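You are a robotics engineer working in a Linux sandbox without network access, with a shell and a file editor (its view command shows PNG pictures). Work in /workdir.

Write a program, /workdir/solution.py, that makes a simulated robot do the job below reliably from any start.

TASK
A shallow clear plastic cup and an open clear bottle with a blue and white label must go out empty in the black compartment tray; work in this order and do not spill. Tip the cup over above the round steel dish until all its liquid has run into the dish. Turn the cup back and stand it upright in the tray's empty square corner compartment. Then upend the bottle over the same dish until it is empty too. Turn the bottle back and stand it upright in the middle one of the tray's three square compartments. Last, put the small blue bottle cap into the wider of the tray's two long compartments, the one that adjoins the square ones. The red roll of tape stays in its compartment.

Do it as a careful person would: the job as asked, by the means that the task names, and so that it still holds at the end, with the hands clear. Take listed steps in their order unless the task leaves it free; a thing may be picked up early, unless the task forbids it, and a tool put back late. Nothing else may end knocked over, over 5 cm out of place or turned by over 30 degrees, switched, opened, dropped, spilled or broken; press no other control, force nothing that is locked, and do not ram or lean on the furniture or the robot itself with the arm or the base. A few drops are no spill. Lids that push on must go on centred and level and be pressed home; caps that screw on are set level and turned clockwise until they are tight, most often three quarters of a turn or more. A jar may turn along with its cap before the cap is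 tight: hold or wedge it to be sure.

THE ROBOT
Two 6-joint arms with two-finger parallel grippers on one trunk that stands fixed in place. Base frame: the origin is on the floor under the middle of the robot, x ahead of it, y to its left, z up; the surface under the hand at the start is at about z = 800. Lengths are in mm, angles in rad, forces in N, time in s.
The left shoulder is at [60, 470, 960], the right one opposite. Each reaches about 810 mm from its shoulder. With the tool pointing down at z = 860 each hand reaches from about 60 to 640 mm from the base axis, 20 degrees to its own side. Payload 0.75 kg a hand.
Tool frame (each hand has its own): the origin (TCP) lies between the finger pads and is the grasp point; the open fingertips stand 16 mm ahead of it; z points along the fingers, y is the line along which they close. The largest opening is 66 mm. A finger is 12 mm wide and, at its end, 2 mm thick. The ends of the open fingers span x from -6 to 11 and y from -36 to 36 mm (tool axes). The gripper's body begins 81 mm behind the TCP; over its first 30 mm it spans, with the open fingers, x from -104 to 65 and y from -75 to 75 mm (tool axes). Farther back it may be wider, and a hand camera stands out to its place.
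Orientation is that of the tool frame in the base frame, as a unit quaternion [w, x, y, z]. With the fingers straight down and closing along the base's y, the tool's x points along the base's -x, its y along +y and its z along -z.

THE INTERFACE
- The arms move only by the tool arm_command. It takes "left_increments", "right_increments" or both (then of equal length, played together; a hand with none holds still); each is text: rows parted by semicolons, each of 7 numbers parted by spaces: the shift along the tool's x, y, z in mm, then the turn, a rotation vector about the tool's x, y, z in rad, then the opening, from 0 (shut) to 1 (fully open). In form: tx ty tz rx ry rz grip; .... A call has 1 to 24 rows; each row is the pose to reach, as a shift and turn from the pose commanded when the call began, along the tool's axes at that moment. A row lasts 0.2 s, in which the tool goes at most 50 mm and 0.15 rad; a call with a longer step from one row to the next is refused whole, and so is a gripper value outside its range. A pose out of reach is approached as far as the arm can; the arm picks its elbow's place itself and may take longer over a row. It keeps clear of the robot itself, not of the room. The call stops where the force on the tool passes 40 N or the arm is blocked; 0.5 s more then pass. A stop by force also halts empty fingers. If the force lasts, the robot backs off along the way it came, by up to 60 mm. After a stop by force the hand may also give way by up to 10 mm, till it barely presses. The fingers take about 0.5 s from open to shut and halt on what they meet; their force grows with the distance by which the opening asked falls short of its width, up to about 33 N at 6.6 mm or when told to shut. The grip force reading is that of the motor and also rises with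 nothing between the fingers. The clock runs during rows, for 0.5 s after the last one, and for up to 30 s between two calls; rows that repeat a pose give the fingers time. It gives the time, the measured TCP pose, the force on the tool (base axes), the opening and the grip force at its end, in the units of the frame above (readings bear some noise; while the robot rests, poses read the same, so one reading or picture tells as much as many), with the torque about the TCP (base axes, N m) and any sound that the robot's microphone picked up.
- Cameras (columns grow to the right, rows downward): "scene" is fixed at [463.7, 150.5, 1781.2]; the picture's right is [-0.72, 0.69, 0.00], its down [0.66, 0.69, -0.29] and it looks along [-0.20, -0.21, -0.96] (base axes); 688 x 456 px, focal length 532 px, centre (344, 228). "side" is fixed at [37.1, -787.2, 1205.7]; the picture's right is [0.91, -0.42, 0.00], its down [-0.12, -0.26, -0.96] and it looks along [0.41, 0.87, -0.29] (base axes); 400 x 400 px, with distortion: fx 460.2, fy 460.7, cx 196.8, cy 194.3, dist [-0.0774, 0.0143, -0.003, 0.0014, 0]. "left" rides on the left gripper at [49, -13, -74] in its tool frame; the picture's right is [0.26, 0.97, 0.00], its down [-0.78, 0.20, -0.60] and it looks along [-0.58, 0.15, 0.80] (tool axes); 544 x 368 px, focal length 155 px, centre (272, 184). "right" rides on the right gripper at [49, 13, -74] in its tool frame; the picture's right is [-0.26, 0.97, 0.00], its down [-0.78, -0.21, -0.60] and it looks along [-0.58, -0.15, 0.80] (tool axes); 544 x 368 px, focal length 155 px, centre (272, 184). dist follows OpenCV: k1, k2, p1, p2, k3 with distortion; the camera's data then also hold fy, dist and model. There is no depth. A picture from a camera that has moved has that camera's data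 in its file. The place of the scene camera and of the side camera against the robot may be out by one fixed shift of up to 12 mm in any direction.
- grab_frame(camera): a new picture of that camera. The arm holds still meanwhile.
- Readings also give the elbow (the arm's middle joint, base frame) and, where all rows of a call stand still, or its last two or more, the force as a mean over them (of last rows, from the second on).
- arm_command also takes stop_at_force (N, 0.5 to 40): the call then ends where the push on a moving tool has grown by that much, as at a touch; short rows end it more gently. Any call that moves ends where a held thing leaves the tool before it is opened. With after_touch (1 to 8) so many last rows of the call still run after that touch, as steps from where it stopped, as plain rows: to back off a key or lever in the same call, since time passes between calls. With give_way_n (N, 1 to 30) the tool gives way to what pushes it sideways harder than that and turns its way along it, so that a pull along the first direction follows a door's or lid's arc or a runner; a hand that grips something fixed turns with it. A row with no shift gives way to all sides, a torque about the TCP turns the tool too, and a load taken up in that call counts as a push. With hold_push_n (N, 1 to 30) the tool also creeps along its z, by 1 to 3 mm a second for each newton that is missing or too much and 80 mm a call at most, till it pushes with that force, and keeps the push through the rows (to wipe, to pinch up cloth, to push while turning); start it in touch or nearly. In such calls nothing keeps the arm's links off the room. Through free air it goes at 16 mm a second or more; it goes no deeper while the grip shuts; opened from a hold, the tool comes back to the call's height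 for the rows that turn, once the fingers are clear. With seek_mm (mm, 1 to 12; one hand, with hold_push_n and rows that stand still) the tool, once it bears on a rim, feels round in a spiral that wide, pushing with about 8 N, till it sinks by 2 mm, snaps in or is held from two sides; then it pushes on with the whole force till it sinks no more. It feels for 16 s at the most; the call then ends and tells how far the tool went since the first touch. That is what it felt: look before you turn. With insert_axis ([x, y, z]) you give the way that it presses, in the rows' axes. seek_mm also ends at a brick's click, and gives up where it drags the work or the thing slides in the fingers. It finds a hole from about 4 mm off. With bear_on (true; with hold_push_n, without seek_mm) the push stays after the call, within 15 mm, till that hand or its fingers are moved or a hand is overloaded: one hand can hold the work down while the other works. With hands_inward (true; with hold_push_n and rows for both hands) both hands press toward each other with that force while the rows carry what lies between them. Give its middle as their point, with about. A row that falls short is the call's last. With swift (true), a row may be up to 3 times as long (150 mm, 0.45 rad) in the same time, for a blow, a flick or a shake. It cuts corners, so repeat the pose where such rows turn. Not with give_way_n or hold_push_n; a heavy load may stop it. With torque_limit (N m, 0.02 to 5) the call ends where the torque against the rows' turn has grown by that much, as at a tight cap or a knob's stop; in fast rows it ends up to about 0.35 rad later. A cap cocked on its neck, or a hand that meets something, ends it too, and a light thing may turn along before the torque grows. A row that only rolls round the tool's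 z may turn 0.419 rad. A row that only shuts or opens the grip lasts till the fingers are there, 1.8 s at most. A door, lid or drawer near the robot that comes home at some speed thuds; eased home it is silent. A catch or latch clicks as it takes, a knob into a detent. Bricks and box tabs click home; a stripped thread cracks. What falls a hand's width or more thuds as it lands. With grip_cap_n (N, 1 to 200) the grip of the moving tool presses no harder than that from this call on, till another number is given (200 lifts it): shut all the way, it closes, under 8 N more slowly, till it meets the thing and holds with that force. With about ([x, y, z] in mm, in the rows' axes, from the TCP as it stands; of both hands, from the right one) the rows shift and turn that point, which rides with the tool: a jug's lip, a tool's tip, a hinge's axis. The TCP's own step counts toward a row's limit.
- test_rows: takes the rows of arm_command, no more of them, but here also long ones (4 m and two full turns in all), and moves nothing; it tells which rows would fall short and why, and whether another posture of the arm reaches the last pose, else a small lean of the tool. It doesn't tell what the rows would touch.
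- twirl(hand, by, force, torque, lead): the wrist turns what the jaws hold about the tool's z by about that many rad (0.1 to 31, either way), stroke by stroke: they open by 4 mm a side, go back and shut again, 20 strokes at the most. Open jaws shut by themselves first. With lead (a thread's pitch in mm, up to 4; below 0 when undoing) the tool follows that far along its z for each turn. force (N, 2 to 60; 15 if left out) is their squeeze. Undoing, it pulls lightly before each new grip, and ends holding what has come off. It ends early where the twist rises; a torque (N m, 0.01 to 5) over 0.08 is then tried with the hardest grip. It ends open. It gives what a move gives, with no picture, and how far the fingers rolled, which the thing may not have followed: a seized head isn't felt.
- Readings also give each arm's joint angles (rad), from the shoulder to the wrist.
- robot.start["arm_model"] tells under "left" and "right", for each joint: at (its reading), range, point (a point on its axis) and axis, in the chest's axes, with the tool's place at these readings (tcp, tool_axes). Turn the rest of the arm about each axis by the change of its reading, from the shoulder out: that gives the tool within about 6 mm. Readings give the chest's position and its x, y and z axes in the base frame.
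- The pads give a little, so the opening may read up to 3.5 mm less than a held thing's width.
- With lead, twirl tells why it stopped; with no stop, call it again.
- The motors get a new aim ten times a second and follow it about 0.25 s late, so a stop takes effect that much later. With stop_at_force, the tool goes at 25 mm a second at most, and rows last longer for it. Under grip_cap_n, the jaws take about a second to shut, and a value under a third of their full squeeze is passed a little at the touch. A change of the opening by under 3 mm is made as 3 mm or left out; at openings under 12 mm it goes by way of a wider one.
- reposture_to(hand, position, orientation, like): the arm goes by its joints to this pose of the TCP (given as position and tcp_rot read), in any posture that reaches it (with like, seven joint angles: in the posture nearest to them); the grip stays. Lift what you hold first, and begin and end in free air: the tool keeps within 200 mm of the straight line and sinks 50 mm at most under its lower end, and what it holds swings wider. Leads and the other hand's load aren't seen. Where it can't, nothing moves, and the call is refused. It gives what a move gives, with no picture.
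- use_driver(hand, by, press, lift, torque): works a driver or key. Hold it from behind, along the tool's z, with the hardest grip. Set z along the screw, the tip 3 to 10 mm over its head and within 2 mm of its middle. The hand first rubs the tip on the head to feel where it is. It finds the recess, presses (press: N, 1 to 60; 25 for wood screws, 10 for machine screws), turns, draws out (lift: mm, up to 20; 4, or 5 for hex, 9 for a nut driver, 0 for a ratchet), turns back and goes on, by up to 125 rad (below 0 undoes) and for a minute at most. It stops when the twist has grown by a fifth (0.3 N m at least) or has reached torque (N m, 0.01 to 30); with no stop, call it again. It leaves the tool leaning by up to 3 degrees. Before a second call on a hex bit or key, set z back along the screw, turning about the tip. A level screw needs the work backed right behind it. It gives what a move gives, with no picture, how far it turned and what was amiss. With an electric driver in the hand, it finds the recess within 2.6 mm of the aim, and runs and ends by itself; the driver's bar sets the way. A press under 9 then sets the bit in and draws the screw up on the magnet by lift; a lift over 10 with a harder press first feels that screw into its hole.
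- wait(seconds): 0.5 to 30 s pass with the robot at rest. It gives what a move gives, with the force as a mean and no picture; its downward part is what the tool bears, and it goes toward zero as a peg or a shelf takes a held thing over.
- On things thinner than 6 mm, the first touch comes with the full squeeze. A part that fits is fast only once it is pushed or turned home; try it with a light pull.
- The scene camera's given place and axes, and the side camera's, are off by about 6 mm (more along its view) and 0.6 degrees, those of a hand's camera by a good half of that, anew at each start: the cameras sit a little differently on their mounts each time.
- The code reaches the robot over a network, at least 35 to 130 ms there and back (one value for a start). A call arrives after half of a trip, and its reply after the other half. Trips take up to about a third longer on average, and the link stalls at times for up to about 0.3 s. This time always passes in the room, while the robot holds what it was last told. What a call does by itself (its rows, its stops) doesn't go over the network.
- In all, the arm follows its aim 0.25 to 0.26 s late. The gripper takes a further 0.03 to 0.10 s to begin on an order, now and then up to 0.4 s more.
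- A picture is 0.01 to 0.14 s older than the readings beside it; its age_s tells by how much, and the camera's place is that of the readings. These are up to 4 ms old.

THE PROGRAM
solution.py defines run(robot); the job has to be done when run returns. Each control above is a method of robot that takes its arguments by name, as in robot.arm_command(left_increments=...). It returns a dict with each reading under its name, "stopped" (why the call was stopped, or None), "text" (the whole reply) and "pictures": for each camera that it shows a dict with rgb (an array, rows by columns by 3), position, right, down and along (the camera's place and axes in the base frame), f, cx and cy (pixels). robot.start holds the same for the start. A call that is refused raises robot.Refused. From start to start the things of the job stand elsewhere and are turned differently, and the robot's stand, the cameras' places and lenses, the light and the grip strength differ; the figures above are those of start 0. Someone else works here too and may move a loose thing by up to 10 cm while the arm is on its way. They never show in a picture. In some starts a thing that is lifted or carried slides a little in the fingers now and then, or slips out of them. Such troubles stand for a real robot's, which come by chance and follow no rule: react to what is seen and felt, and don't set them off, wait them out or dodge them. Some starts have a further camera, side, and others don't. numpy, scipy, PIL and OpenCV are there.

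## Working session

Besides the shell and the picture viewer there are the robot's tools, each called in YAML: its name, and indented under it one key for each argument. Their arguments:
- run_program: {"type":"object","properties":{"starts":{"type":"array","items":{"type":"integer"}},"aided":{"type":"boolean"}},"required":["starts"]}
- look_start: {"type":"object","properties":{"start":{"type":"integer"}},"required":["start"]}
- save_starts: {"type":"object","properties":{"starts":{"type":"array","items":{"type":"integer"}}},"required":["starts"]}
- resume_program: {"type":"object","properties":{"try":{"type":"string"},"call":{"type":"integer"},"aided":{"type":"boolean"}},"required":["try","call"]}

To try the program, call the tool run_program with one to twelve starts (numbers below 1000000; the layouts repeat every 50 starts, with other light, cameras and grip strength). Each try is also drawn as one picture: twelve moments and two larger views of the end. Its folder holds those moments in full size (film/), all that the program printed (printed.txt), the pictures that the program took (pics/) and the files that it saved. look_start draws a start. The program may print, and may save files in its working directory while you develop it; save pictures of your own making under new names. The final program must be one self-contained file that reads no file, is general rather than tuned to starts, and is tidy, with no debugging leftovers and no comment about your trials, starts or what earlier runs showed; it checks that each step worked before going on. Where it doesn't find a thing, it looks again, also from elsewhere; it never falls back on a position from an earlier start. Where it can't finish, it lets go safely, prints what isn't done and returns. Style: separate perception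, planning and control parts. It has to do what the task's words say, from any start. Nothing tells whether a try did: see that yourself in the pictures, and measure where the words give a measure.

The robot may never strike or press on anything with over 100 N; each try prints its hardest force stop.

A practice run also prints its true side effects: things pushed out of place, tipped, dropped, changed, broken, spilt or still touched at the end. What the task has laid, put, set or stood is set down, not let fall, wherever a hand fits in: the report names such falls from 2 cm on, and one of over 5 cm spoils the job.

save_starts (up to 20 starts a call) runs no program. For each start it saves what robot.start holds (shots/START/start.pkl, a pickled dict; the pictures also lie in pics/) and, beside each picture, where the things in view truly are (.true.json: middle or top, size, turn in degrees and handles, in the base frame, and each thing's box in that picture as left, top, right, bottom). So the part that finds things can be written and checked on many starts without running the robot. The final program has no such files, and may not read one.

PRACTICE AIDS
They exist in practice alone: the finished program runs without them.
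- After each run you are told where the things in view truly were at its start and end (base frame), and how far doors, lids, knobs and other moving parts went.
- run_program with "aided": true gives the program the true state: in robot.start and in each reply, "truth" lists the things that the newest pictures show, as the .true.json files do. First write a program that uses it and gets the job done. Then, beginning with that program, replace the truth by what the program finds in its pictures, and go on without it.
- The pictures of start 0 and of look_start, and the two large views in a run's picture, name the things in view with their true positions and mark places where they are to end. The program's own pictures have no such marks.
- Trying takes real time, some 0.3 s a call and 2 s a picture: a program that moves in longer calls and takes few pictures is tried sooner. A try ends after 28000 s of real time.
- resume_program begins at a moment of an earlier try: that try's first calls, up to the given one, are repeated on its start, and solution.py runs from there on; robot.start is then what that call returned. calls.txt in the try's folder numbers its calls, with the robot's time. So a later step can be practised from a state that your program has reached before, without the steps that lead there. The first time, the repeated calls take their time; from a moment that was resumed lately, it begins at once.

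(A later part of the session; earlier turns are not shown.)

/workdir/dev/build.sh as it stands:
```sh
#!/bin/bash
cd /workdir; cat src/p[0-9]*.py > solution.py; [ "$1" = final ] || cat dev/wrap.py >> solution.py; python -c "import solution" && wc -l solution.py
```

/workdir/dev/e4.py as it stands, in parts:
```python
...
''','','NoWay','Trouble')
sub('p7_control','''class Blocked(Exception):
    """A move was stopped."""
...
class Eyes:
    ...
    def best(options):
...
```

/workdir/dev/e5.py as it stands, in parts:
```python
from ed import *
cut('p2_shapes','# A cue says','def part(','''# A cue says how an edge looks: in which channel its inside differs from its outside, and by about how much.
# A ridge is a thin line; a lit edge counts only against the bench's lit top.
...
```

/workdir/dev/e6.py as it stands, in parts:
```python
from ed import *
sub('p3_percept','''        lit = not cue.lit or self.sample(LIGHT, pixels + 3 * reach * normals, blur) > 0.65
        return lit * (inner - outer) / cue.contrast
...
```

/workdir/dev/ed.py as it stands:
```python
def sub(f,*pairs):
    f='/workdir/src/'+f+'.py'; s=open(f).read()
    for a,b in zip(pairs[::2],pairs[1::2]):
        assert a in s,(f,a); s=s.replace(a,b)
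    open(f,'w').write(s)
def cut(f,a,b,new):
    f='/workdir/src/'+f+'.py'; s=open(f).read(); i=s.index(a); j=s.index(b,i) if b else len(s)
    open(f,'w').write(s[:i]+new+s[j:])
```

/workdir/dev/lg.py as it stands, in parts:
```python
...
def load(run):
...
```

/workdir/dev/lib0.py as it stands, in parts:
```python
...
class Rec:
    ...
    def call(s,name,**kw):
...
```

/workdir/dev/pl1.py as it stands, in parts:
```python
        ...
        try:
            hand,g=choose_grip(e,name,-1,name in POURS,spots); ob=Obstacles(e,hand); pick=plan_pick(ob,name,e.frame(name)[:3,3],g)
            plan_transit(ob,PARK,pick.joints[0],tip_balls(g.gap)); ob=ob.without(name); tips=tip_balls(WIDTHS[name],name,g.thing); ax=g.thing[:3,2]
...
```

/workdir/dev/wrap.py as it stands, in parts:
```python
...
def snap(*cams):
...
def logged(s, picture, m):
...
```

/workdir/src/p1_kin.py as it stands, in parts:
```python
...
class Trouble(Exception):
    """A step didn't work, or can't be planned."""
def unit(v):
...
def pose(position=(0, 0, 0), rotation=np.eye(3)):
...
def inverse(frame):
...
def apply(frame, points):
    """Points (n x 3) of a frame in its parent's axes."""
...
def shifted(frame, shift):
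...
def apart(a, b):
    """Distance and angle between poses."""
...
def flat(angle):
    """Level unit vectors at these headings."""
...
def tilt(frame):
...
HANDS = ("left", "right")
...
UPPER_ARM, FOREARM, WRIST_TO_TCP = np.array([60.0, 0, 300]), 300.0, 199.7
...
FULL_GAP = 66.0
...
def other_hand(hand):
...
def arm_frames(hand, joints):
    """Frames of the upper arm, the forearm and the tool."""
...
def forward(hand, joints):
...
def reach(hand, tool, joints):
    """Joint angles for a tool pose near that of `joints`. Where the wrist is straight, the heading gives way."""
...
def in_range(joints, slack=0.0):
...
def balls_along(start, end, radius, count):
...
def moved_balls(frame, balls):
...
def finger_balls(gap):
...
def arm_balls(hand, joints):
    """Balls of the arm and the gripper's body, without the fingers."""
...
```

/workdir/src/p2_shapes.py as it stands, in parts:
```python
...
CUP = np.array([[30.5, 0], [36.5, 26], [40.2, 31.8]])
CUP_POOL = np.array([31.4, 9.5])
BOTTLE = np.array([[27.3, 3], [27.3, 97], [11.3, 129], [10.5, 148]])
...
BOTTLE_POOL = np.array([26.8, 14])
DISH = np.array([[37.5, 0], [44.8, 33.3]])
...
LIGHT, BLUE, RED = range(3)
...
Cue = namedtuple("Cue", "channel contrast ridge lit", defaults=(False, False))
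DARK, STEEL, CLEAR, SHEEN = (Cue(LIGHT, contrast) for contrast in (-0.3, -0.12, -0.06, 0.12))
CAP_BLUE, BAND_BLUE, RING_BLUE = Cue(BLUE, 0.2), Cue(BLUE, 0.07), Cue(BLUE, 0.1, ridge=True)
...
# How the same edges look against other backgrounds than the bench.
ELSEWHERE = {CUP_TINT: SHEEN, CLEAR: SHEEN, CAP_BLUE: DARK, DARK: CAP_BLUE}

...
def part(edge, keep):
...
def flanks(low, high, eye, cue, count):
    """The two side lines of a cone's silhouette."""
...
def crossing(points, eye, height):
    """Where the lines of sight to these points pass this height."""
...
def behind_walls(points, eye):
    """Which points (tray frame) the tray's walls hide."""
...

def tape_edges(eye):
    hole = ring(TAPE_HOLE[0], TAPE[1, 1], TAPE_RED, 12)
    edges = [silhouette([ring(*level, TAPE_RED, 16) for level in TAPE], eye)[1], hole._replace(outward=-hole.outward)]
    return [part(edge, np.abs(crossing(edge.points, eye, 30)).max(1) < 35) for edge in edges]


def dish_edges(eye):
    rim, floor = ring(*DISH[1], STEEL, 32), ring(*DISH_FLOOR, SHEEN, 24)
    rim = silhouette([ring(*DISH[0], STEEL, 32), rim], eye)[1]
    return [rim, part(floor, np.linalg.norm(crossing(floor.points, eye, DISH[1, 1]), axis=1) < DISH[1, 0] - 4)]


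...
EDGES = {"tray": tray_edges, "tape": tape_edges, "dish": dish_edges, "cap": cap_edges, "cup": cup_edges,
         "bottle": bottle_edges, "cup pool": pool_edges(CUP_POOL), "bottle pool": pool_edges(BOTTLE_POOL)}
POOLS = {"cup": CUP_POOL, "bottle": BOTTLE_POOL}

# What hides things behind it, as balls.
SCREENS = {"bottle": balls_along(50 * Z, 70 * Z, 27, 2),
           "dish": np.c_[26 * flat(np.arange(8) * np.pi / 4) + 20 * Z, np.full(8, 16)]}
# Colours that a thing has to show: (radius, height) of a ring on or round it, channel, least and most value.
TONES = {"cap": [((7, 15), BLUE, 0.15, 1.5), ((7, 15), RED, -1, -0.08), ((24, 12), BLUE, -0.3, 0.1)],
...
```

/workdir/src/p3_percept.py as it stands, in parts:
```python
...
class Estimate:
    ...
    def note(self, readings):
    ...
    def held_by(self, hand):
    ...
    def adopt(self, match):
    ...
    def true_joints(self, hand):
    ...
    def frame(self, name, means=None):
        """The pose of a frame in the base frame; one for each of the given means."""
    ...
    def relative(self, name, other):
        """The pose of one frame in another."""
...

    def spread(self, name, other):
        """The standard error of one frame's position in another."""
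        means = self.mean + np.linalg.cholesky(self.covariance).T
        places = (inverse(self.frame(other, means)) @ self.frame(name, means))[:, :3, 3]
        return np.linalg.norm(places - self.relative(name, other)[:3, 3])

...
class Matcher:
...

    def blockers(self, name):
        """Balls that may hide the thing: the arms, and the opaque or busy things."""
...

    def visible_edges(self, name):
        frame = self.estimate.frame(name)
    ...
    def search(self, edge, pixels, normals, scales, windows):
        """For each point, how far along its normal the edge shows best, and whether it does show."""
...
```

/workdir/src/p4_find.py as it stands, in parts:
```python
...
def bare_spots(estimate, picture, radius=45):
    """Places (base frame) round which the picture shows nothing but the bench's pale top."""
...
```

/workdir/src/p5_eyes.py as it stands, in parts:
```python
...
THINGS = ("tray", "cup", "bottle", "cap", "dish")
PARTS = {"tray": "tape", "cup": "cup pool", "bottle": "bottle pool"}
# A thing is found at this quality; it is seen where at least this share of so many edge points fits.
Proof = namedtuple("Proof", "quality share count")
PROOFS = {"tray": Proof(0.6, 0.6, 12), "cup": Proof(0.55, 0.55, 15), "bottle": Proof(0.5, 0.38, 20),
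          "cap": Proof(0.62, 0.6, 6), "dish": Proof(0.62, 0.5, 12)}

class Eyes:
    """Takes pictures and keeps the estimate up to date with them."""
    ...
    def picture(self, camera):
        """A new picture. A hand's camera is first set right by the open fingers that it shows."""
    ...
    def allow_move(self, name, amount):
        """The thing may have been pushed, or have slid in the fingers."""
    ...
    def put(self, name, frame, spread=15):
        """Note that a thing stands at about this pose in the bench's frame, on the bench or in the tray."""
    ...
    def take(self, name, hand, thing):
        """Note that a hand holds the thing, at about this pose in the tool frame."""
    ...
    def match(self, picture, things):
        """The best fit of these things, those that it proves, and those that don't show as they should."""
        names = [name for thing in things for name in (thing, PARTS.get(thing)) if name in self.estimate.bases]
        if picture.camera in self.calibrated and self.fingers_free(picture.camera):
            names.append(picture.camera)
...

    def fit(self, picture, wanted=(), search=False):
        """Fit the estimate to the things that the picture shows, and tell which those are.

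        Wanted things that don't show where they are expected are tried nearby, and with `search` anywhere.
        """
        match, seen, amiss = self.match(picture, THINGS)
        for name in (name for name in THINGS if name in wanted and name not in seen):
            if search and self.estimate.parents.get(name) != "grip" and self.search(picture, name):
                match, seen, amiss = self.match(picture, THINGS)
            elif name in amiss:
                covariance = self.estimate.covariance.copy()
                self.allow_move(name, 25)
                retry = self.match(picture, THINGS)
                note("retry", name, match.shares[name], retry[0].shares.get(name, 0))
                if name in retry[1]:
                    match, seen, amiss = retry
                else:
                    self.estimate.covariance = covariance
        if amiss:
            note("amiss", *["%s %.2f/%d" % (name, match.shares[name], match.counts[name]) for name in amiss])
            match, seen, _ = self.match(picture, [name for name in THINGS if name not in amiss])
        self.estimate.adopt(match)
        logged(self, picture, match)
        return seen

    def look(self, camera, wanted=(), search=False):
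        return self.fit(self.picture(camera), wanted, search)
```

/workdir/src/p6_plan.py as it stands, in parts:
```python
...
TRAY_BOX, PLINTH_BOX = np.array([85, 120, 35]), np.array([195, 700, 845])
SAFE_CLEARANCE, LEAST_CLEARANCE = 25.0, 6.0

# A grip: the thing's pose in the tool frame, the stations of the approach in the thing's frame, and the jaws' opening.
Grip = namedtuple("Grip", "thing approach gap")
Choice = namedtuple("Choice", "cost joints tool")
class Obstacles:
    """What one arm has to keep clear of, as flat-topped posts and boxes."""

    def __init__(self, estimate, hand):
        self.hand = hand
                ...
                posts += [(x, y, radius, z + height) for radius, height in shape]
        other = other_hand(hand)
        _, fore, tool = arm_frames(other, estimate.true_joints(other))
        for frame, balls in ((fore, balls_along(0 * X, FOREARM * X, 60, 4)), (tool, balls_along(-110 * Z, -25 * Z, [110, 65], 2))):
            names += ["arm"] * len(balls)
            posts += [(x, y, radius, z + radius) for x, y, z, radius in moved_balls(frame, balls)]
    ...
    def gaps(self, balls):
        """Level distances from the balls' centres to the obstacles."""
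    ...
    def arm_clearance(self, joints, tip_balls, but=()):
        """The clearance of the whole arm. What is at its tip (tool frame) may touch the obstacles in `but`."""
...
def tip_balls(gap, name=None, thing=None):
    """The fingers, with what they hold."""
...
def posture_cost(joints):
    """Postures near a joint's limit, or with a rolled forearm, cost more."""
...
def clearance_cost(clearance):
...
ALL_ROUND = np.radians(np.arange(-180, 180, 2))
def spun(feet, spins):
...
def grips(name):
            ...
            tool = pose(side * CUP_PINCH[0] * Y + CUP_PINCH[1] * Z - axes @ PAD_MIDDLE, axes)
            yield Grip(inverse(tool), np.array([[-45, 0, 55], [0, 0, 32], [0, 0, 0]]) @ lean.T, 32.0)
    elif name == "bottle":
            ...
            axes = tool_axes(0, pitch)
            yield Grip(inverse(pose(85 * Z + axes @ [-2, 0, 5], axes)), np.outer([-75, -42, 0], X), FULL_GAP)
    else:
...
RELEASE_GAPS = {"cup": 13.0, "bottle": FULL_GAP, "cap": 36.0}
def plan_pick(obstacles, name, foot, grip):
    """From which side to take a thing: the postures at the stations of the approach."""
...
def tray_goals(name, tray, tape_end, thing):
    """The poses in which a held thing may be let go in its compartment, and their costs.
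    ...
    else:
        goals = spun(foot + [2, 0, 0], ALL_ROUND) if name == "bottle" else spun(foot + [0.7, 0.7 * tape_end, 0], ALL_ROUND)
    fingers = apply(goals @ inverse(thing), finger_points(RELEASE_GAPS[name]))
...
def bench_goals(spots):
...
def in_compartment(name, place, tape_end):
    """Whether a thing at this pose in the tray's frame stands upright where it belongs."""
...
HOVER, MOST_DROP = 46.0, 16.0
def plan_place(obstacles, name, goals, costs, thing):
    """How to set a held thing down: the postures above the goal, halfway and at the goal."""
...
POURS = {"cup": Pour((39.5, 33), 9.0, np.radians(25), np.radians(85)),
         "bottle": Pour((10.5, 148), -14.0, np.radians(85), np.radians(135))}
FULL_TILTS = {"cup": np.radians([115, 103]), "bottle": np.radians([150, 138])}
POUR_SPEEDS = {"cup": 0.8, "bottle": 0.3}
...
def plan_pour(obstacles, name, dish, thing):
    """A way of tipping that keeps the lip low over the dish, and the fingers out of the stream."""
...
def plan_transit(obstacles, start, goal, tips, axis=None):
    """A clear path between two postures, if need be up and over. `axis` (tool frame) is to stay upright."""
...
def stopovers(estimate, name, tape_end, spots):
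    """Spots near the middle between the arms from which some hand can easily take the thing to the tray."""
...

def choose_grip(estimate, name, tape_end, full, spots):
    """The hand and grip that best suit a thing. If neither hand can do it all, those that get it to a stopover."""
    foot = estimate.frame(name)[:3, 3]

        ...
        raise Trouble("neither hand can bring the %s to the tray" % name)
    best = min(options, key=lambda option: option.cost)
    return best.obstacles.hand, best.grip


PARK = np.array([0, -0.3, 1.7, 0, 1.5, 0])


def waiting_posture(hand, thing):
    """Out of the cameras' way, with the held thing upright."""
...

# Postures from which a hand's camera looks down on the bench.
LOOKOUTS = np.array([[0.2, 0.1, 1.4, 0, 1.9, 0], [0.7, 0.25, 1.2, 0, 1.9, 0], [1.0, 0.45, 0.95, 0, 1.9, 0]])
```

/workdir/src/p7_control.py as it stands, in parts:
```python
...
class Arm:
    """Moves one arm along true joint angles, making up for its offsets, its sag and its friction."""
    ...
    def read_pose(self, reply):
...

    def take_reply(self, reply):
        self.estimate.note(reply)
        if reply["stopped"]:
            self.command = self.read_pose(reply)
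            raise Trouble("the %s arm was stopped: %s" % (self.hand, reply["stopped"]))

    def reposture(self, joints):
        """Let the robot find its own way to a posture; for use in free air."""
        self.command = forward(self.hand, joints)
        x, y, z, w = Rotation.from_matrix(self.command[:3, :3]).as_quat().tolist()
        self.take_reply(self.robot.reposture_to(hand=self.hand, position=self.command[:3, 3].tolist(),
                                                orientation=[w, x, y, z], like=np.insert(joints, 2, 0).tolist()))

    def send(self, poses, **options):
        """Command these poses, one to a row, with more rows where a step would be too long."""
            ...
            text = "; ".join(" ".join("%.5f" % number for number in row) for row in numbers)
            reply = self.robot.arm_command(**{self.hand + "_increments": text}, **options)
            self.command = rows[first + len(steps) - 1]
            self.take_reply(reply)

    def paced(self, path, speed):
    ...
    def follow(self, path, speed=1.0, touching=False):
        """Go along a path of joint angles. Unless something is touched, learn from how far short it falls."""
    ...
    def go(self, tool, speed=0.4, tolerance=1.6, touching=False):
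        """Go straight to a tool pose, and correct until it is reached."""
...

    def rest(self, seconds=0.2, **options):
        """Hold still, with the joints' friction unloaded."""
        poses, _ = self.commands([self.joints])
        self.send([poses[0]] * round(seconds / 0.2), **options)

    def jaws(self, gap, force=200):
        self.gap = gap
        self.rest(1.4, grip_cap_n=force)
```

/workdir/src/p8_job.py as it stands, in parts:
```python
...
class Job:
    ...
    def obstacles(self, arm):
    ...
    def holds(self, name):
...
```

```bash
cd /workdir/dev; cp -r ../src /tmp/src_009; cat > e8.py <<'E'
from ed import *
# ---------------- shapes: exact screens
cut('p2_shapes','# What hides things behind it, as balls.','# Colours that a thing',
'''# The profiles of the things that hide or blur what lies behind them. The black tray shows well through the cup.
SCREENS = {"dish": np.array([[39, 0], [46.5, 33], [46, 37]]), "bottle": BOTTLE[:3] + [1, 0], "cup": CUP + [1, 0]}
SHOWS_THROUGH = {("tray", "cup"), ("tape", "cup")}
''')
sub('p2_shapes','''def tape_edges(eye):''','''def behind_round(profile, points, eye):
    """Which points a round thing hides (all in its frame)."""
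    rays, lengths = unit(points - eye), np.linalg.norm(points - eye, axis=1, keepdims=True)
    depths = (rays @ (profile[[0, -1], 1].mean() * Z - eye))[:, None] + np.linspace(-60, 60, 49)
    x, y, z = np.moveaxis(eye + rays[:, None] * depths[..., None], -1, 0)
    inside = np.hypot(x, y) < np.interp(z, profile[:, 1], profile[:, 0], left=0, right=0)
    return np.any(inside & (depths > 0) & (depths < lengths), 1)


def tape_edges(eye):''')
cut('p3_percept','    def blockers(self, name):','    def visible_edges(self, name):','''    def behind_arms(self, points):
        """Which of these points (base frame) the arms hide."""
        estimate, eye = self.estimate, self.estimate.frame(self.camera)[:3, 3]
        balls = np.concatenate([np.r_[arm_balls(hand, estimate.true_joints(hand)),
                                      moved_balls(estimate.frame(hand), finger_balls(estimate.gaps[hand]))]
                                for hand in HANDS if hand != self.picture.camera])
        centres, lengths = balls[:, :3] - eye, np.linalg.norm(points - eye, axis=1, keepdims=True)
        depths = unit(points - eye) @ centres.T
        through = np.sum(centres ** 2, 1) - depths ** 2 < (balls[:, 3] + 2) ** 2
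        return np.any(through & (depths > 0) & (depths < lengths), 1)

    def behind_things(self, name, points):
        """Which of these points (base frame) of one thing the others hide."""
        estimate, hidden = self.estimate, np.zeros(len(points), bool)
        for other in {"tray", *SCREENS} & set(estimate.bases) - {name, PART_OF.get(name)}:
            local, eye = apply(inverse(estimate.frame(other)), points), estimate.relative(self.camera, other)[:3, 3]
            if other == "tray":
                hidden |= behind_walls(local, eye)
            elif (name, other) not in SHOWS_THROUGH:
                hidden |= behind_round(SCREENS[other], local, eye)
        return hidden

    def unhidden(self, name, points):
        """Which of these points (base frame) the camera can see."""
        local = apply(inverse(self.estimate.frame(self.camera)), points)
        pixels = self.picture.pixels(local)
        seen = self.picture.holds(pixels) & (local[..., 2] > 15)
        if name == self.picture.camera:
            return seen
        column, row = np.clip(pixels, 0, self.picture.size - 1).astype(int).T
        return seen & ~(self.hidden[row, column] | self.behind_arms(points) | self.behind_things(name, points))

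''')
sub('p2_shapes','''POOLS = {"cup": CUP_POOL, "bottle": BOTTLE_POOL}
''','''POOLS = {"cup": CUP_POOL, "bottle": BOTTLE_POOL}
PART_OF = {"tape": "tray", "cup pool": "cup", "bottle pool": "bottle"}
''')
cut('p3_percept','    def spread(self, name, other):','Track = ','''    def snapshot(self):
        return copy.deepcopy(vars(self))

    def restore(self, snapshot):
        vars(self).update(snapshot)


''')
# ---------------- eyes
sub('p5_eyes','''PARTS = {"tray": "tape", "cup": "cup pool", "bottle": "bottle pool"}
''','','"cap": Proof(0.62, 0.6, 6), "dish": Proof(0.62, 0.5, 12)','"cap": Proof(0.68, 0.6, 6), "dish": Proof(0.67, 0.5, 12)',
'''        names = [name for thing in things for name in (thing, PARTS.get(thing)) if name in self.estimate.bases]
''','''        names = [name for name in EDGES if PART_OF.get(name, name) in things and name in self.estimate.bases]
''')
cut('p5_eyes','    def fit(self, picture','    def look(','''    def fit(self, picture, wanted=(), search=False):
        """Fit the estimate to the things that the picture shows, and tell which those are.

        Wanted things that don't show where they should are tried nearby, and with `search` anywhere.
        """
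        estimate = self.estimate
        match, seen, amiss = self.match(picture, THINGS)
        for name in THINGS:
            if name in wanted and (name in amiss or name not in estimate.bases):
                before = estimate.snapshot()
                if search and estimate.parents.get(name) != "grip":
                    worth_trying = self.search(picture, name)
                else:
                    worth_trying = name in amiss
                    self.allow_move(name, 25)
                retry = self.match(picture, THINGS) if worth_trying else None
                note("retry", name, match.shares.get(name, 0), retry and retry[0].shares.get(name, 0))
                if retry and name in retry[1]:
                    match, seen, amiss = retry
                else:
                    estimate.restore(before)
        if amiss:
            note("amiss", *["%s %.2f/%d" % (name, match.shares[name], match.counts[name]) for name in amiss])
            match, seen, _ = self.match(picture, [name for name in THINGS if name not in amiss])
        estimate.adopt(match)
        logged(self, picture, match)
        return seen

''')
E
python e8.py; ./build.sh; export OMP_NUM_THREADS=1 OPENBLAS_NUM_THREADS=1; (python rp.py 009_start6 28 135 | cut -c1-190 > /tmp/a.txt & python rp.py 009_start2 125 145 | cut -c1-190 > /tmp/b.txt; wait); cat /tmp/a.txt /tmp/b.txt
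```

```text
1643 solution.py
32 l  cup* 0.98/47[3,-2,-2]t5/5 dis 0.67/3 
35 s  tra 1.00/48[1,1,0] cup* 1.00/6[4,-1,-1]t4/5 bot 0.58/64[4,1,0] cap 1.00/24[3,0,0] dis 1.00/5[3,1,0] 
38 s  tra 1.00/48[1,1,0] cup* 1.00/6[4,-1,-1]t4/5 bot 0.62/63[4,1,0] cap 1.00/24[3,0,0] dis 1.00/5[3,1,0] 
43 s  tra 1.00/62 cup* 0.89/55[7,-1,-4]t5/2 bot 0.56/68[4,1,-1] cap 0.96/24[3,0,-1] dis 0.92/38[3,1,-1] 
47 l  cup* 0.96/45[3,-1,-3]t5/6 dis 1.00/4 
50 s  tra 1.00/49[0,1,-1] cup* 1.00/6[3,0,-2]t4/6 bot 0.53/60[4,1,-1] cap 1.00/24[3,0,-1] dis 1.00/5[2,1,-1] 
52 l  cup* 0.91/47[4,0,-4]t6/6 dis 1.00/4 
55 s  tra 1.00/48[0,1,-1] cup* 1.00/6[4,0,-4]t6/6 bot 0.58/64[3,1,-1] cap 1.00/24[2,0,-1] dis 1.00/4[2,1,-1] 
61 l  cup* 0.87/47[3,0,-3]t116/116 bot 0.86/7 dis 0.55/11 
67 l  cup* 0.91/46[3,-1,-2]t6/6 dis 1.00/3 
70 l  tra 0.64/22[1,0,0] cup* 0.91/46[2,0,0]t0/1 dis 0.74/23 
71 s  tra 1.00/50[1,0,0] cup* 0.77/53[3,-2,-1]t4/1 cap 1.00/11[2,-2,0] amiss bottle 0.29/21
75 l  tra 0.83/18[1,0,0] cup* 0.89/46[1,0,-1]t3/4 dis 0.73/22 
76 s  tra 1.00/51[1,0,0] cup* 0.85/53[3,-2,-2]t2/4 cap 1.00/11[2,-2,0] amiss bottle 0.14/14
80 l  tra 0.81/16[1,0,0] cup* 0.78/41[1,0,-1]t5/6 dis 0.90/20 
88 l  tra 1.00/29[2,-1,0] cup 0.94/33[2,-1,-1]t1/1 dis 0.67/24 
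92 s  tra 1.00/62 cup 0.71/66[1,0,0]t1/1 bot 0.57/68[5,-1,0] cap 1.00/24[2,-2,0] dis 0.89/38[2,-1,0] 
93 s  tra 1.00/62 cup 0.73/64[1,0,0]t1/1 bot 0.57/68[5,-1,0] cap 1.00/24[2,-2,0] dis 0.92/38[2,-1,0] 
95 l  cap 1.00/24 
98 l  tra 0.85/39 cup 0.73/48[2,-1,-1]t2/1 bot 0.55/84 cap 1.00/8 amiss dish 0.25/12
102 l  tra 0.85/40 cup 0.85/48[2,-1,-2]t3/1 bot 0.55/84 cap 1.00/8 amiss dish 0.23/13
105 l  tra 0.91/34[1,-1,0] cup 0.83/48[2,-1,-2]t3/1 bot 0.58/84 cap 0.80/5 dis 0.50/12 
107 l  tra 0.96/23[1,-1,0] cup 0.77/48[1,-1,-1]t3/1 bot 0.56/66 dis 0.64/11 
113 l  tra 0.96/24[1,-1,0] cup 0.79/48[1,-1,-1]t3/1 bot* 0.56/59[4,-3,-2]t3/0 dis 0.58/12 
115 l  tra 1.00/28[0,-1,0] cup 0.96/49[1,-1,-1]t3/1 bot* 0.55/60[4,-3,-2]t3/0 dis 0.53/15 
118 l  tra 1.00/27[1,-1,0] cup 1.00/18[1,-1,-1]t3/1 bot* 0.64/61[4,-3,-3]t6/8 cap 1.00/1 dis 0.67/3 
119 s  tra 1.00/62[1,-1,0] cup 0.71/65[1,-1,-1]t3/1 bot* 0.71/42[3,-2,-2]t7/8 dis 1.00/18[3,0,-1] 
121 l  tra 1.00/31[1,-1,0] cup 0.88/24[2,-1,-1]t3/1 bot* 0.71/59[3,-2,-1]t8/9 dis 1.00/1 
122 s  tra 1.00/62[1,-1,0] cup 0.75/65[2,-1,-1]t3/1 bot* 0.92/50[2,-1,-1]t8/9 cap 1.00/1[3,-2,-1] dis 0.91/23[3,0,0] 
124 l  tra 1.00/30[1,-1,0] cup 0.86/22[2,-1,-1]t3/1 bot* 0.62/58[3,-2,0]t7/8 
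125 s  tra 1.00/62[1,-1,0] cup 0.83/65[2,-1,-1]t3/1 bot* 0.96/53[2,-1,0]t8/8 cap 1.00/1[2,-2,-1] dis 0.96/23[3,0,0] 
133 l  tra 1.00/1[1,-1,0] cup 0.95/20[2,-1,-2]t3/1 bot* 0.83/58[3,-1,-2]t138/138 dis 0.74/23 
125 s  tra 1.00/62[-5,1,-1] cup 0.87/61[-5,1,-2]t1/4 bot 0.59/69[-6,2,-2]t0/0 cap 1.00/24[-7,-1,-3] dis 0.84/56[-6,0,-2] 
126 s  tra 1.00/62[-5,1,-1] cup 0.87/61[-5,1,-2]t1/4 bot 0.58/69[-6,2,-2]t0/0 cap 1.00/24[-7,-1,-3] dis 0.86/56[-6,0,-2] 
128 r  tra 0.95/21 cap 1.00/3 
131 r  tra 1.00/14[-6,1,-1] cap 1.00/19 dis 0.60/25 
134 r  tra 1.00/7[-6,1,-1] cap 0.95/19 dis 0.65/17 
139 r  tra 1.00/2[-6,1,-1] cap 1.00/13 dis 0.67/18 
142 s  tra 1.00/50[-6,1,-1] cup 0.92/36[-5,1,-2]t1/4 bot 0.58/69[-6,2,-2]t0/0 cap 1.00/3[-6,0,-2] dis 0.78/9[-7,-1,-2] 
145 s  tra 1.00/50[-6,1,-1] cup 0.92/36[-5,1,-2]t1/4 bot 0.61/69[-6,3,-2]t0/0 cap 1.00/3[-6,0,-2] dis 0.78/9[-7,-1,-2] 
```

```bash
cd /workdir/dev; export OMP_NUM_THREADS=1 OPENBLAS_NUM_THREADS=1; python zm.py dish 90 r009_start6:88,98,70,133 r009_start2:131,30,121,99 2>&1 | tail -1; python - <<'E'
from lg import *
L=pickle.load(open('/tmp/rp_009_start2.pkl','rb')); print([(i,round(float(d['match']['shares']['dish']),2),d['match']['counts']['dish']) for i,d in enumerate(L[:140]) if 'seen' in d and 'dish' in d['match']['counts'] and 'scene' not in d['pictures']])
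E
```

```text
KeyError: 'pictures'
[(13, 0.77, 13), (29, 1.0, 15), (36, 0.73, 15), (41, 0.94, 16), (71, 1.0, 7), (74, 1.0, 7), (89, 1.0, 11), (97, 0.76, 25), (101, 1.0, 8), (105, 0.67, 9), (109, 0.67, 9), (112, 0.7, 10), (121, 0.67, 18), (131, 0.6, 25), (134, 0.65, 17), (139, 0.67, 18)]
```

```bash
cd /workdir/dev; export OMP_NUM_THREADS=1 OPENBLAS_NUM_THREADS=1; python zm.py dish 80 r009_start6:88,98,70,133,93 r009_start2:121,97,125 2>&1 | tail -1
```

```text
(no output)
```

View /workdir/dev/m1.png

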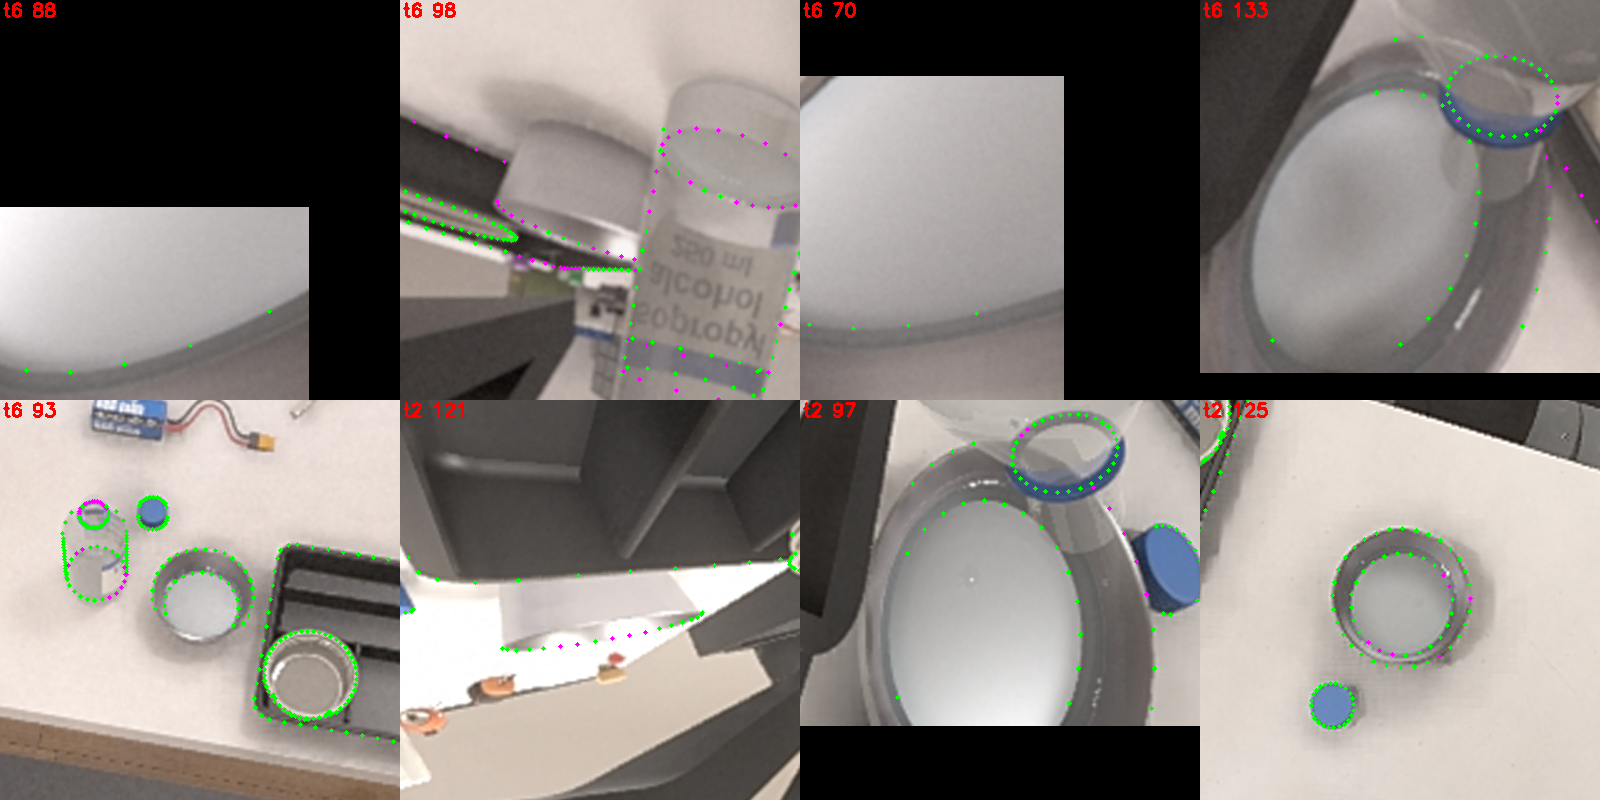

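```bash
cd /workdir/dev; cat > e9.py <<'E'
from ed import *
sub('p2_shapes','''DARK, STEEL, CLEAR, SHEEN = (Cue(LIGHT, contrast) for contrast in (-0.3, -0.12, -0.06, 0.12))''',
'''DARK, STEEL, CLEAR, SHEEN, BRIGHT = (Cue(LIGHT, contrast) for contrast in (-0.3, -0.12, -0.06, 0.12, 0.45))''',
'''CLEAR: SHEEN, CAP_BLUE''','''CLEAR: SHEEN, STEEL: BRIGHT, CAP_BLUE''',
'''    return [rim, part(floor, np.linalg.norm(crossing(floor.points, eye, DISH[1, 1]), axis=1) < DISH[1, 0] - 4)]''',
'''    floor = part(floor, np.linalg.norm(crossing(floor.points, eye, DISH[1, 1]), axis=1) < DISH[1, 0] - 4)
    return [rim, floor, *flanks(*DISH, eye, STEEL, 4)]''')
# ---------------- planning
sub('p6_plan','''    """What one arm has to keep clear of, as flat-topped posts and boxes."""

    def __init__(self, estimate, hand):''','''    """What one arm has to keep clear of, as flat-topped posts and boxes."""

    def __init__(self, estimate, hand, other_joints=PARK):''',
'''        other = other_hand(hand)
        _, fore, tool = arm_frames(other, estimate.true_joints(other))
        for frame, balls in ((fore, balls_along(0 * X, FOREARM * X, 60, 4)), (tool, balls_along(-110 * Z, -25 * Z, [110, 65], 2))):
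''','''        for frame, balls in zip(arm_frames(other_hand(hand), other_joints)[1:], IDLE_ARM_BALLS):
''','''SAFE_CLEARANCE, LEAST_CLEARANCE = 25.0, 6.0
''','''IDLE_ARM_BALLS = (balls_along(0 * X, FOREARM * X, 60, 4), balls_along(-110 * Z, -25 * Z, [110, 65], 2))
SAFE_CLEARANCE, LEAST_CLEARANCE = 25.0, 6.0

# The posture of an idle arm, and those from which a hand's camera looks down on the bench.
PARK = np.array([0, -0.3, 1.7, 0, 1.5, 0])
LOOKOUTS = np.array([[0.2, 0.1, 1.4, 0, 1.9, 0], [0.7, 0.25, 1.2, 0, 1.9, 0], [1.0, 0.45, 0.95, 0, 1.9, 0]])
''','''PARK = np.array([0, -0.3, 1.7, 0, 1.5, 0])


def waiting_posture''','''def aside_posture(obstacles, joints, tips):
    """A little back and up, so that the cameras see what lay under the hand."""
    tool, swerves = forward(obstacles.hand, joints), np.linspace(-1.2, 1.2, 5)
    shifts = 30 * Z - 90 * flat(np.arctan2(tool[1, 2], tool[0, 2]) + swerves)
    postures = np.array([reach(obstacles.hand, shifted(tool, shift), joints) for shift in shifts])
    costs = posture_cost(postures) + clearance_cost(obstacles.arm_clearance(postures, tips)) + np.abs(swerves)
    costs[~in_range(postures, 0.05)] = np.inf
    return postures[costs.argmin()] if np.isfinite(costs.min()) else joints


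def waiting_posture''',
'''def choose_grip(estimate, name, tape_end, full, spots):
    """The hand and grip that best suit a thing. If neither hand can do it all, those that get it to a stopover."""
''','''def choose_grip(estimate, name, tape_end, full, spots, failures):
    """The hand and grip that best suit a thing. If neither hand can do it all, those that get it to a stopover.

    A hand and grip that have failed count for less.
    """
''','''    best = min(options, key=lambda option: option.cost)
    return best.obstacles.hand, best.grip''','''    best = min(options, key=lambda option: option.cost + failures.count((option.obstacles.hand, option.grip.name)))
    return best.obstacles.hand, best.grip''',
'''Grip = namedtuple("Grip", "thing approach gap")''','''Grip = namedtuple("Grip", "name thing approach gap")''',
'''yield Grip(inverse(tool), np.array([[-45''','''yield Grip((name, side, pitch), inverse(tool), np.array([[-45''',
'''yield Grip(inverse(pose(85''','''yield Grip((name, pitch), inverse(pose(85''',
'''yield Grip(inverse(pose(8 ''','''yield Grip((name, pitch), inverse(pose(8 ''',
'''spun(foot + [0.7, 0.7 * tape_end, 0], ALL_ROUND)''','''spun(foot + [2, 2 * tape_end, 0], ALL_ROUND)''')
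cut('p6_plan','''

# Postures from which a hand's camera looks down on the bench.
LOOKOUTS''',None,'')
# ---------------- control
sub('p7_control','''    def take_reply(self, reply):
        self.estimate.note(reply)
        if reply["stopped"]:
            self.command = self.read_pose(reply)
            raise Trouble("the %s arm was stopped: %s" % (self.hand, reply["stopped"]))
''','''    def call(self, control, command, **arguments):
        """Call one of the robot's controls, which leaves the arm commanded to this pose."""
        try:
            reply = control(**arguments)
        except self.robot.Refused as refusal:
            raise Trouble("the %s arm refused: %s" % (self.hand, refusal)) from refusal
        self.estimate.note(reply)
        self.command = self.read_pose(reply) if reply["stopped"] else command
        if reply["stopped"]:
            raise Trouble("the %s arm was stopped: %s" % (self.hand, reply["stopped"]))
''','''        self.command = forward(self.hand, joints)
        x, y, z, w = Rotation.from_matrix(self.command[:3, :3]).as_quat().tolist()
        self.take_reply(self.robot.reposture_to(hand=self.hand, position=self.command[:3, 3].tolist(),
                                                orientation=[w, x, y, z], like=np.insert(joints, 2, 0).tolist()))
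''','''        tool = forward(self.hand, joints)
        x, y, z, w = Rotation.from_matrix(tool[:3, :3]).as_quat().tolist()
        self.call(self.robot.reposture_to, tool, hand=self.hand, position=tool[:3, 3].tolist(),
                  orientation=[w, x, y, z], like=np.insert(joints, 2, 0).tolist())
''','''            reply = self.robot.arm_command(**{self.hand + "_increments": text}, **options)
            self.command = rows[first + len(steps) - 1]
            self.take_reply(reply)
''','''            self.call(self.robot.arm_command, rows[first + len(steps) - 1], **{self.hand + "_increments": text})
''','def send(self, poses, **options):','def send(self, poses):',
'''    def rest(self, seconds=0.2, **options):''','''    def rest(self, seconds=0.2):''','round(seconds / 0.2), **options)','round(seconds / 0.2))',
'''    def jaws(self, gap, force=200):
        self.gap = gap
        self.rest(1.4, grip_cap_n=force)''','''    def jaws(self, gap):
        self.gap = gap
        self.rest(1.4)''')
E
python e9.py; grep -n "grip_cap" ../runs/009_start3/calls.txt | head -2 | cut -c1-200
```

```text
(no output)
```

```bash
cd /workdir; cat > src/p8_job.py <<'E'


# ======================================================================================
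# The job
# ======================================================================================

ORDER = ("cup", "bottle", "cap")
ATTEMPTS = 10
GRIP_WIDTHS = {"cup": (1.0, 9.0), "bottle": (44.0, 58.0), "cap": (19.0, 31.0)}


class Job:
    def __init__(self, robot):
        self.eyes = Eyes(robot)
        self.estimate = self.eyes.estimate
        self.arms = {hand: Arm(robot, self.estimate, hand) for hand in HANDS}
        self.arm, self.grip = None, None    # the working arm and its grip
        self.taken_at = None                # its joint angles when it took what it holds
        self.way_out = None                 # while its fingers are among things, the way to draw them out
        self.spots = np.zeros((0, 3))       # bare places on the bench
        self.failures = []                  # hands and grips with which something went wrong
        self.troubled, self.done = False, set()

    def obstacles(self, arm):
        return Obstacles(self.estimate, arm.hand, self.arms[other_hand(arm.hand)].joints)

    def held(self, name):
        """The pose of the held thing in the tool frame."""
        return self.estimate.relative(name, self.arm.hand)

    def tips(self, arm):
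        name = self.estimate.held_by(arm.hand)
        return tip_balls(max(arm.gap, arm.width), name, self.held(name) if name else None)

    def holds(self, name):
        low, high = GRIP_WIDTHS[name]
        return self.arm.gap == 0 and low < self.arm.width < high

    def check_hold(self, name):
        if not self.holds(name):
            raise Trouble("the %s isn't in the fingers" % name)

    def travel(self, arm, joints):
        """Go through free air to a posture, with any held thing upright."""
        name = self.estimate.held_by(arm.hand)
        axis = self.held(name)[:3, 2] if name else None
        path = plan_transit(self.obstacles(arm), arm.joints, joints, self.tips(arm), axis)
        self.way_out = None
        arm.follow(path[1:], 0.7 if name in self.eyes.full else 1.0)
        if name:
            self.check_hold(name)

    def unseen(self, names, twice=False):
        """Those of the things that neither the hand's camera nor the one above shows where they should be."""
        missing = set(names) - self.eyes.look(self.arm.hand, names)
        if missing or twice:
            missing -= self.eyes.look("scene", missing)
        return missing

    def confirm(self, *names, twice=False):
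        """Make sure that these things are where they are thought to be, if need be from a step back."""
        arm, joints = self.arm, self.arm.joints
        missing = self.unseen(names, twice)
        if not missing:
            return
        note("aside", *missing)
        if self.way_out is None:
            self.travel(arm, aside_posture(self.obstacles(arm), joints, self.tips(arm)))
        else:
            arm.go(shifted(arm.tool, 35 * self.way_out), tolerance=5)
        missing = self.unseen(missing)
        if missing:
            raise Trouble("the %s isn't where it was" % " and the ".join(missing))
        if self.way_out is None:
            self.travel(arm, joints)

    def survey(self, needed):
        """Find all things from above, and the needed ones from elsewhere if that fails."""
        picture = self.eyes.picture("scene")
        missing = set(needed) - self.eyes.fit(picture, THINGS, search=True)
        self.spots = bare_spots(self.estimate, picture)
        for arm in self.arms.values():
            if missing and not self.estimate.held_by(arm.hand):
                note("lookout", arm.hand, *missing)
                self.eyes.look(arm.hand)
                for posture in LOOKOUTS:
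                    if missing:
                        self.travel(arm, posture)
                        missing -= self.eyes.look(arm.hand, missing, search=True)
                self.travel(arm, PARK)
        if missing:
            raise Trouble("the %s isn't to be seen" % " and the ".join(missing))

    def pick(self, name):
        estimate, eyes = self.estimate, self.eyes
        hand, grip = choose_grip(estimate, name, eyes.tape_end, name in eyes.full, self.spots, self.failures)
        note("errand", name, hand, np.degrees(np.arcsin(-grip.thing[2, 2])))
        arm = self.arms[hand]
        self.arm, self.grip = arm, grip
        eyes.look(hand)
        plan = plan_pick(self.obstacles(arm), name, estimate.frame(name)[:3, 3], grip)
        if np.isinf(plan.cost):
            raise Trouble("the %s hand can't get at the %s" % (hand, name))
        axes = (plan.tool[-1] @ grip.thing)[:3, :3]

        def aim(station):
            return pose(estimate.frame(name)[:3, 3] + axes @ station, axes) @ inverse(grip.thing)

        self.travel(arm, plan.joints[0])
        self.confirm(name)
        arm.jaws(grip.gap)
        self.way_out = axes @ unit(grip.approach[1])
        for station in grip.approach[name != "bottle":]:
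            arm.go(aim(station))
            self.confirm(name)
        arm.go(aim(grip.approach[-1]))
        arm.jaws(0)
        note("gripped", name, arm.width)
        self.check_hold(name)
        eyes.take(name, hand, grip.thing)
        eyes.look(hand, [name])
        self.taken_at, self.way_out = arm.joints, Z
        arm.go(shifted(arm.tool, 30 * Z), tolerance=5)
        self.check_hold(name)
        self.confirm(name)

    def pour(self, name):
        """Empty the held thing into the dish. False if that can't be done as it is held."""
        estimate, arm = self.estimate, self.arm
        for _ in range(4):
            thing, dish = self.held(name), estimate.frame("dish")[:3, 3]
            plan = plan_pour(self.obstacles(arm), name, dish, thing)
            if np.isinf(plan.cost):
                return False
            self.travel(arm, plan.joints[0])
            self.confirm(name, "dish", twice=True)
            slide, twist = apart(thing, self.held(name))
            if slide < 4 and twist < 0.08 and np.linalg.norm(dish - estimate.frame("dish")[:3, 3]) < 4:
                break
        else:
            raise Trouble("the %s can't be lined up with the dish" % name)
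        tilts = tilt(plan.tool @ thing)
        first = max(np.argmax(tilts > POURS[name].runs_from), 1)
        speeds = np.where((tilts > POURS[name].runs_from) & (tilts < POURS[name].runs_to), POUR_SPEEDS[name], 0.8)
        note("pour", name, plan.cost, np.degrees(tilts[-1]))
        try:
            arm.follow(plan.joints[:first], 0.8)
            arm.follow(plan.joints[first:], speeds[first:])
            arm.rest(3)
            self.eyes.look(arm.hand, [name])
            note("tilt", np.degrees(tilt(estimate.frame(name))))
            if self.holds(name) and tilt(estimate.frame(name)) > FULL_TILTS[name].min() - 0.15:
                self.eyes.full.discard(name)
        finally:
            arm.follow(plan.joints[np.abs(plan.joints - arm.joints).sum(1).argmin()::-1], 0.8)
        self.check_hold(name)
        if name in self.eyes.full:
            raise Trouble("the %s wasn't tipped far enough" % name)
        self.confirm(name)
        return True

    def place(self, name, base, goals):
        """Set the held thing down on the tray or the bench, at one of goals(thing). False if none can be reached."""
        estimate, arm, watched = self.estimate, self.arm, {name, base} - {"bench"}
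        for _ in range(3):
            thing, before = self.held(name), estimate.frame(base)
            plan = plan_place(self.obstacles(arm), name, *goals(thing), thing)
            if np.isinf(plan.cost):
                return False
            goal = inverse(before) @ plan.tool[-1] @ thing
            self.travel(arm, plan.joints[0])
            self.confirm(*watched, twice=True)
            if np.all(np.less(apart(thing, self.held(name)), (4, 0.12))):
                break

        def aim(up):
            return shifted(estimate.frame(base) @ goal, up * Z) @ inverse(self.held(name))

        note("goal", name, goal[:3, 3])
        self.way_out = Z
        for height in (42, 22):
            arm.go(aim(max(height - goal[2, 3], 7)))
            self.check_hold(name)
            self.confirm(*watched, twice=height > 30)
        arm.go(aim(0), touching=name == "bottle" or goal[2, 3] < 7)
        snap(arm.hand)
        self.release(name)
        return True

    def put_back(self, name):
        """Set the held thing down where it was taken from."""
        arm, tool = self.arm, forward(self.arm.hand, self.taken_at)
        self.failures.append((arm.hand, self.grip.name))
        self.travel(arm, reach(arm.hand, shifted(tool, HOVER * Z), self.taken_at))
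        self.way_out = Z
        arm.go(tool, touching=True)
        self.release(name)

    def let_go(self, name, spread):
        """Open the fingers, and note that the thing stands about where they were."""
        foot = self.estimate.relative(name, "bench")[:3, 3]
        self.eyes.put(name, pose(foot * [1, 1, 0]), spread)
        self.arm.jaws(RELEASE_GAPS[name])

    def release(self, name):
        self.way_out = self.estimate.frame(name)[:3, :3] @ unit(self.grip.approach[1])
        self.let_go(name, 3)
        self.eyes.allow_move("tray", 8)
        self.withdraw()

    def withdraw(self):
        """Back the empty hand out the way it came, and park it."""
        arm = self.arm
        if self.way_out is not None:
            arm.go(shifted(arm.tool, 65 * self.way_out), tolerance=8)
            self.eyes.look(arm.hand)
        self.travel(arm, PARK)
        arm.jaws(FULL_GAP)
        self.arm = None

    def recover(self):
        """After a trouble, get the working arm out of the way, with whatever it still holds."""
        estimate, arm = self.estimate, self.arm
        name = estimate.held_by(arm.hand)
        self.failures.append((arm.hand, self.grip.name))
        arm.rest()
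        if name and not self.holds(name):
            self.let_go(name, 15)
        self.eyes.look("scene", THINGS, search=True)
        if estimate.held_by(arm.hand):
            arm.go(shifted(arm.tool, 40 * Z), tolerance=8)
            self.travel(arm, waiting_posture(arm.hand, self.held(name)))
        else:
            if arm.gap == 0:
                arm.jaws(self.grip.gap)
            self.way_out = Z if self.way_out is None else self.way_out
            self.withdraw()

    def attempt(self, name):
        """Carry on with a thing from wherever it is now. True once it is seen in its place."""
        estimate, eyes = self.estimate, self.eyes
        full, held = name in eyes.full, estimate.parents.get(name) == "grip"
        self.survey(["tray"] + ["dish"] * full + [name] * (not held))
        if not held:
            if in_compartment(name, estimate.relative(name, "tray"), eyes.tape_end) and not full:
                return True
            self.pick(name)
        if not full or self.pour(name):
            if self.place(name, "tray", lambda thing: tray_goals(name, estimate.frame("tray"), eyes.tape_end, thing)):
                return False
        goals = bench_goals(stopovers(estimate, name, eyes.tape_end, self.spots))
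        if not self.place(name, "bench", lambda thing: goals):
            self.put_back(name)
        return False

    def put_away(self, name):
        self.done.discard(name)
        for _ in range(ATTEMPTS):
            try:
                if self.troubled and self.arm:
                    self.recover()
                self.troubled = False
                if self.attempt(name):
                    self.done.add(name)
                    return True
            except Trouble as trouble:
                print("%s: %s" % (name, trouble))
                note("TROUBLE", trouble)
                self.troubled = True
        return False

    def give_up(self):
        """Set down what is still held, and get the hand clear."""
        for _ in range(3):
            try:
                if self.arm:
                    self.recover()
                if self.arm:
                    self.put_back(self.estimate.held_by(self.arm.hand))
            except Trouble as trouble:
                print(trouble)

    def run(self):
        for hand in HANDS[::-1]:
            self.arms[hand].reposture(PARK)
        # The second round finds each thing in its place, or mends what a later step has upset.
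        if not all(self.put_away(name) for name in 2 * ORDER):
            self.give_up()

    def report(self):
        left = ["empty the " + name for name in ORDER if name in self.eyes.full]
        left += ["put the %s in its compartment" % name for name in ORDER if name not in self.done]
        print("Not done: %s." % "; ".join(left) if left else "Done.")


def run(robot):
    job = Job(robot)
    try:
        job.run()
    except Trouble as trouble:
        print(trouble)
    job.report()
E
cd dev; sed -i 's/choose_grip(e,name,-1,name in POURS,spots)/choose_grip(e,name,-1,name in POURS,spots,[])/' pl1.py; ./build.sh
```

```text
1729 solution.py
```

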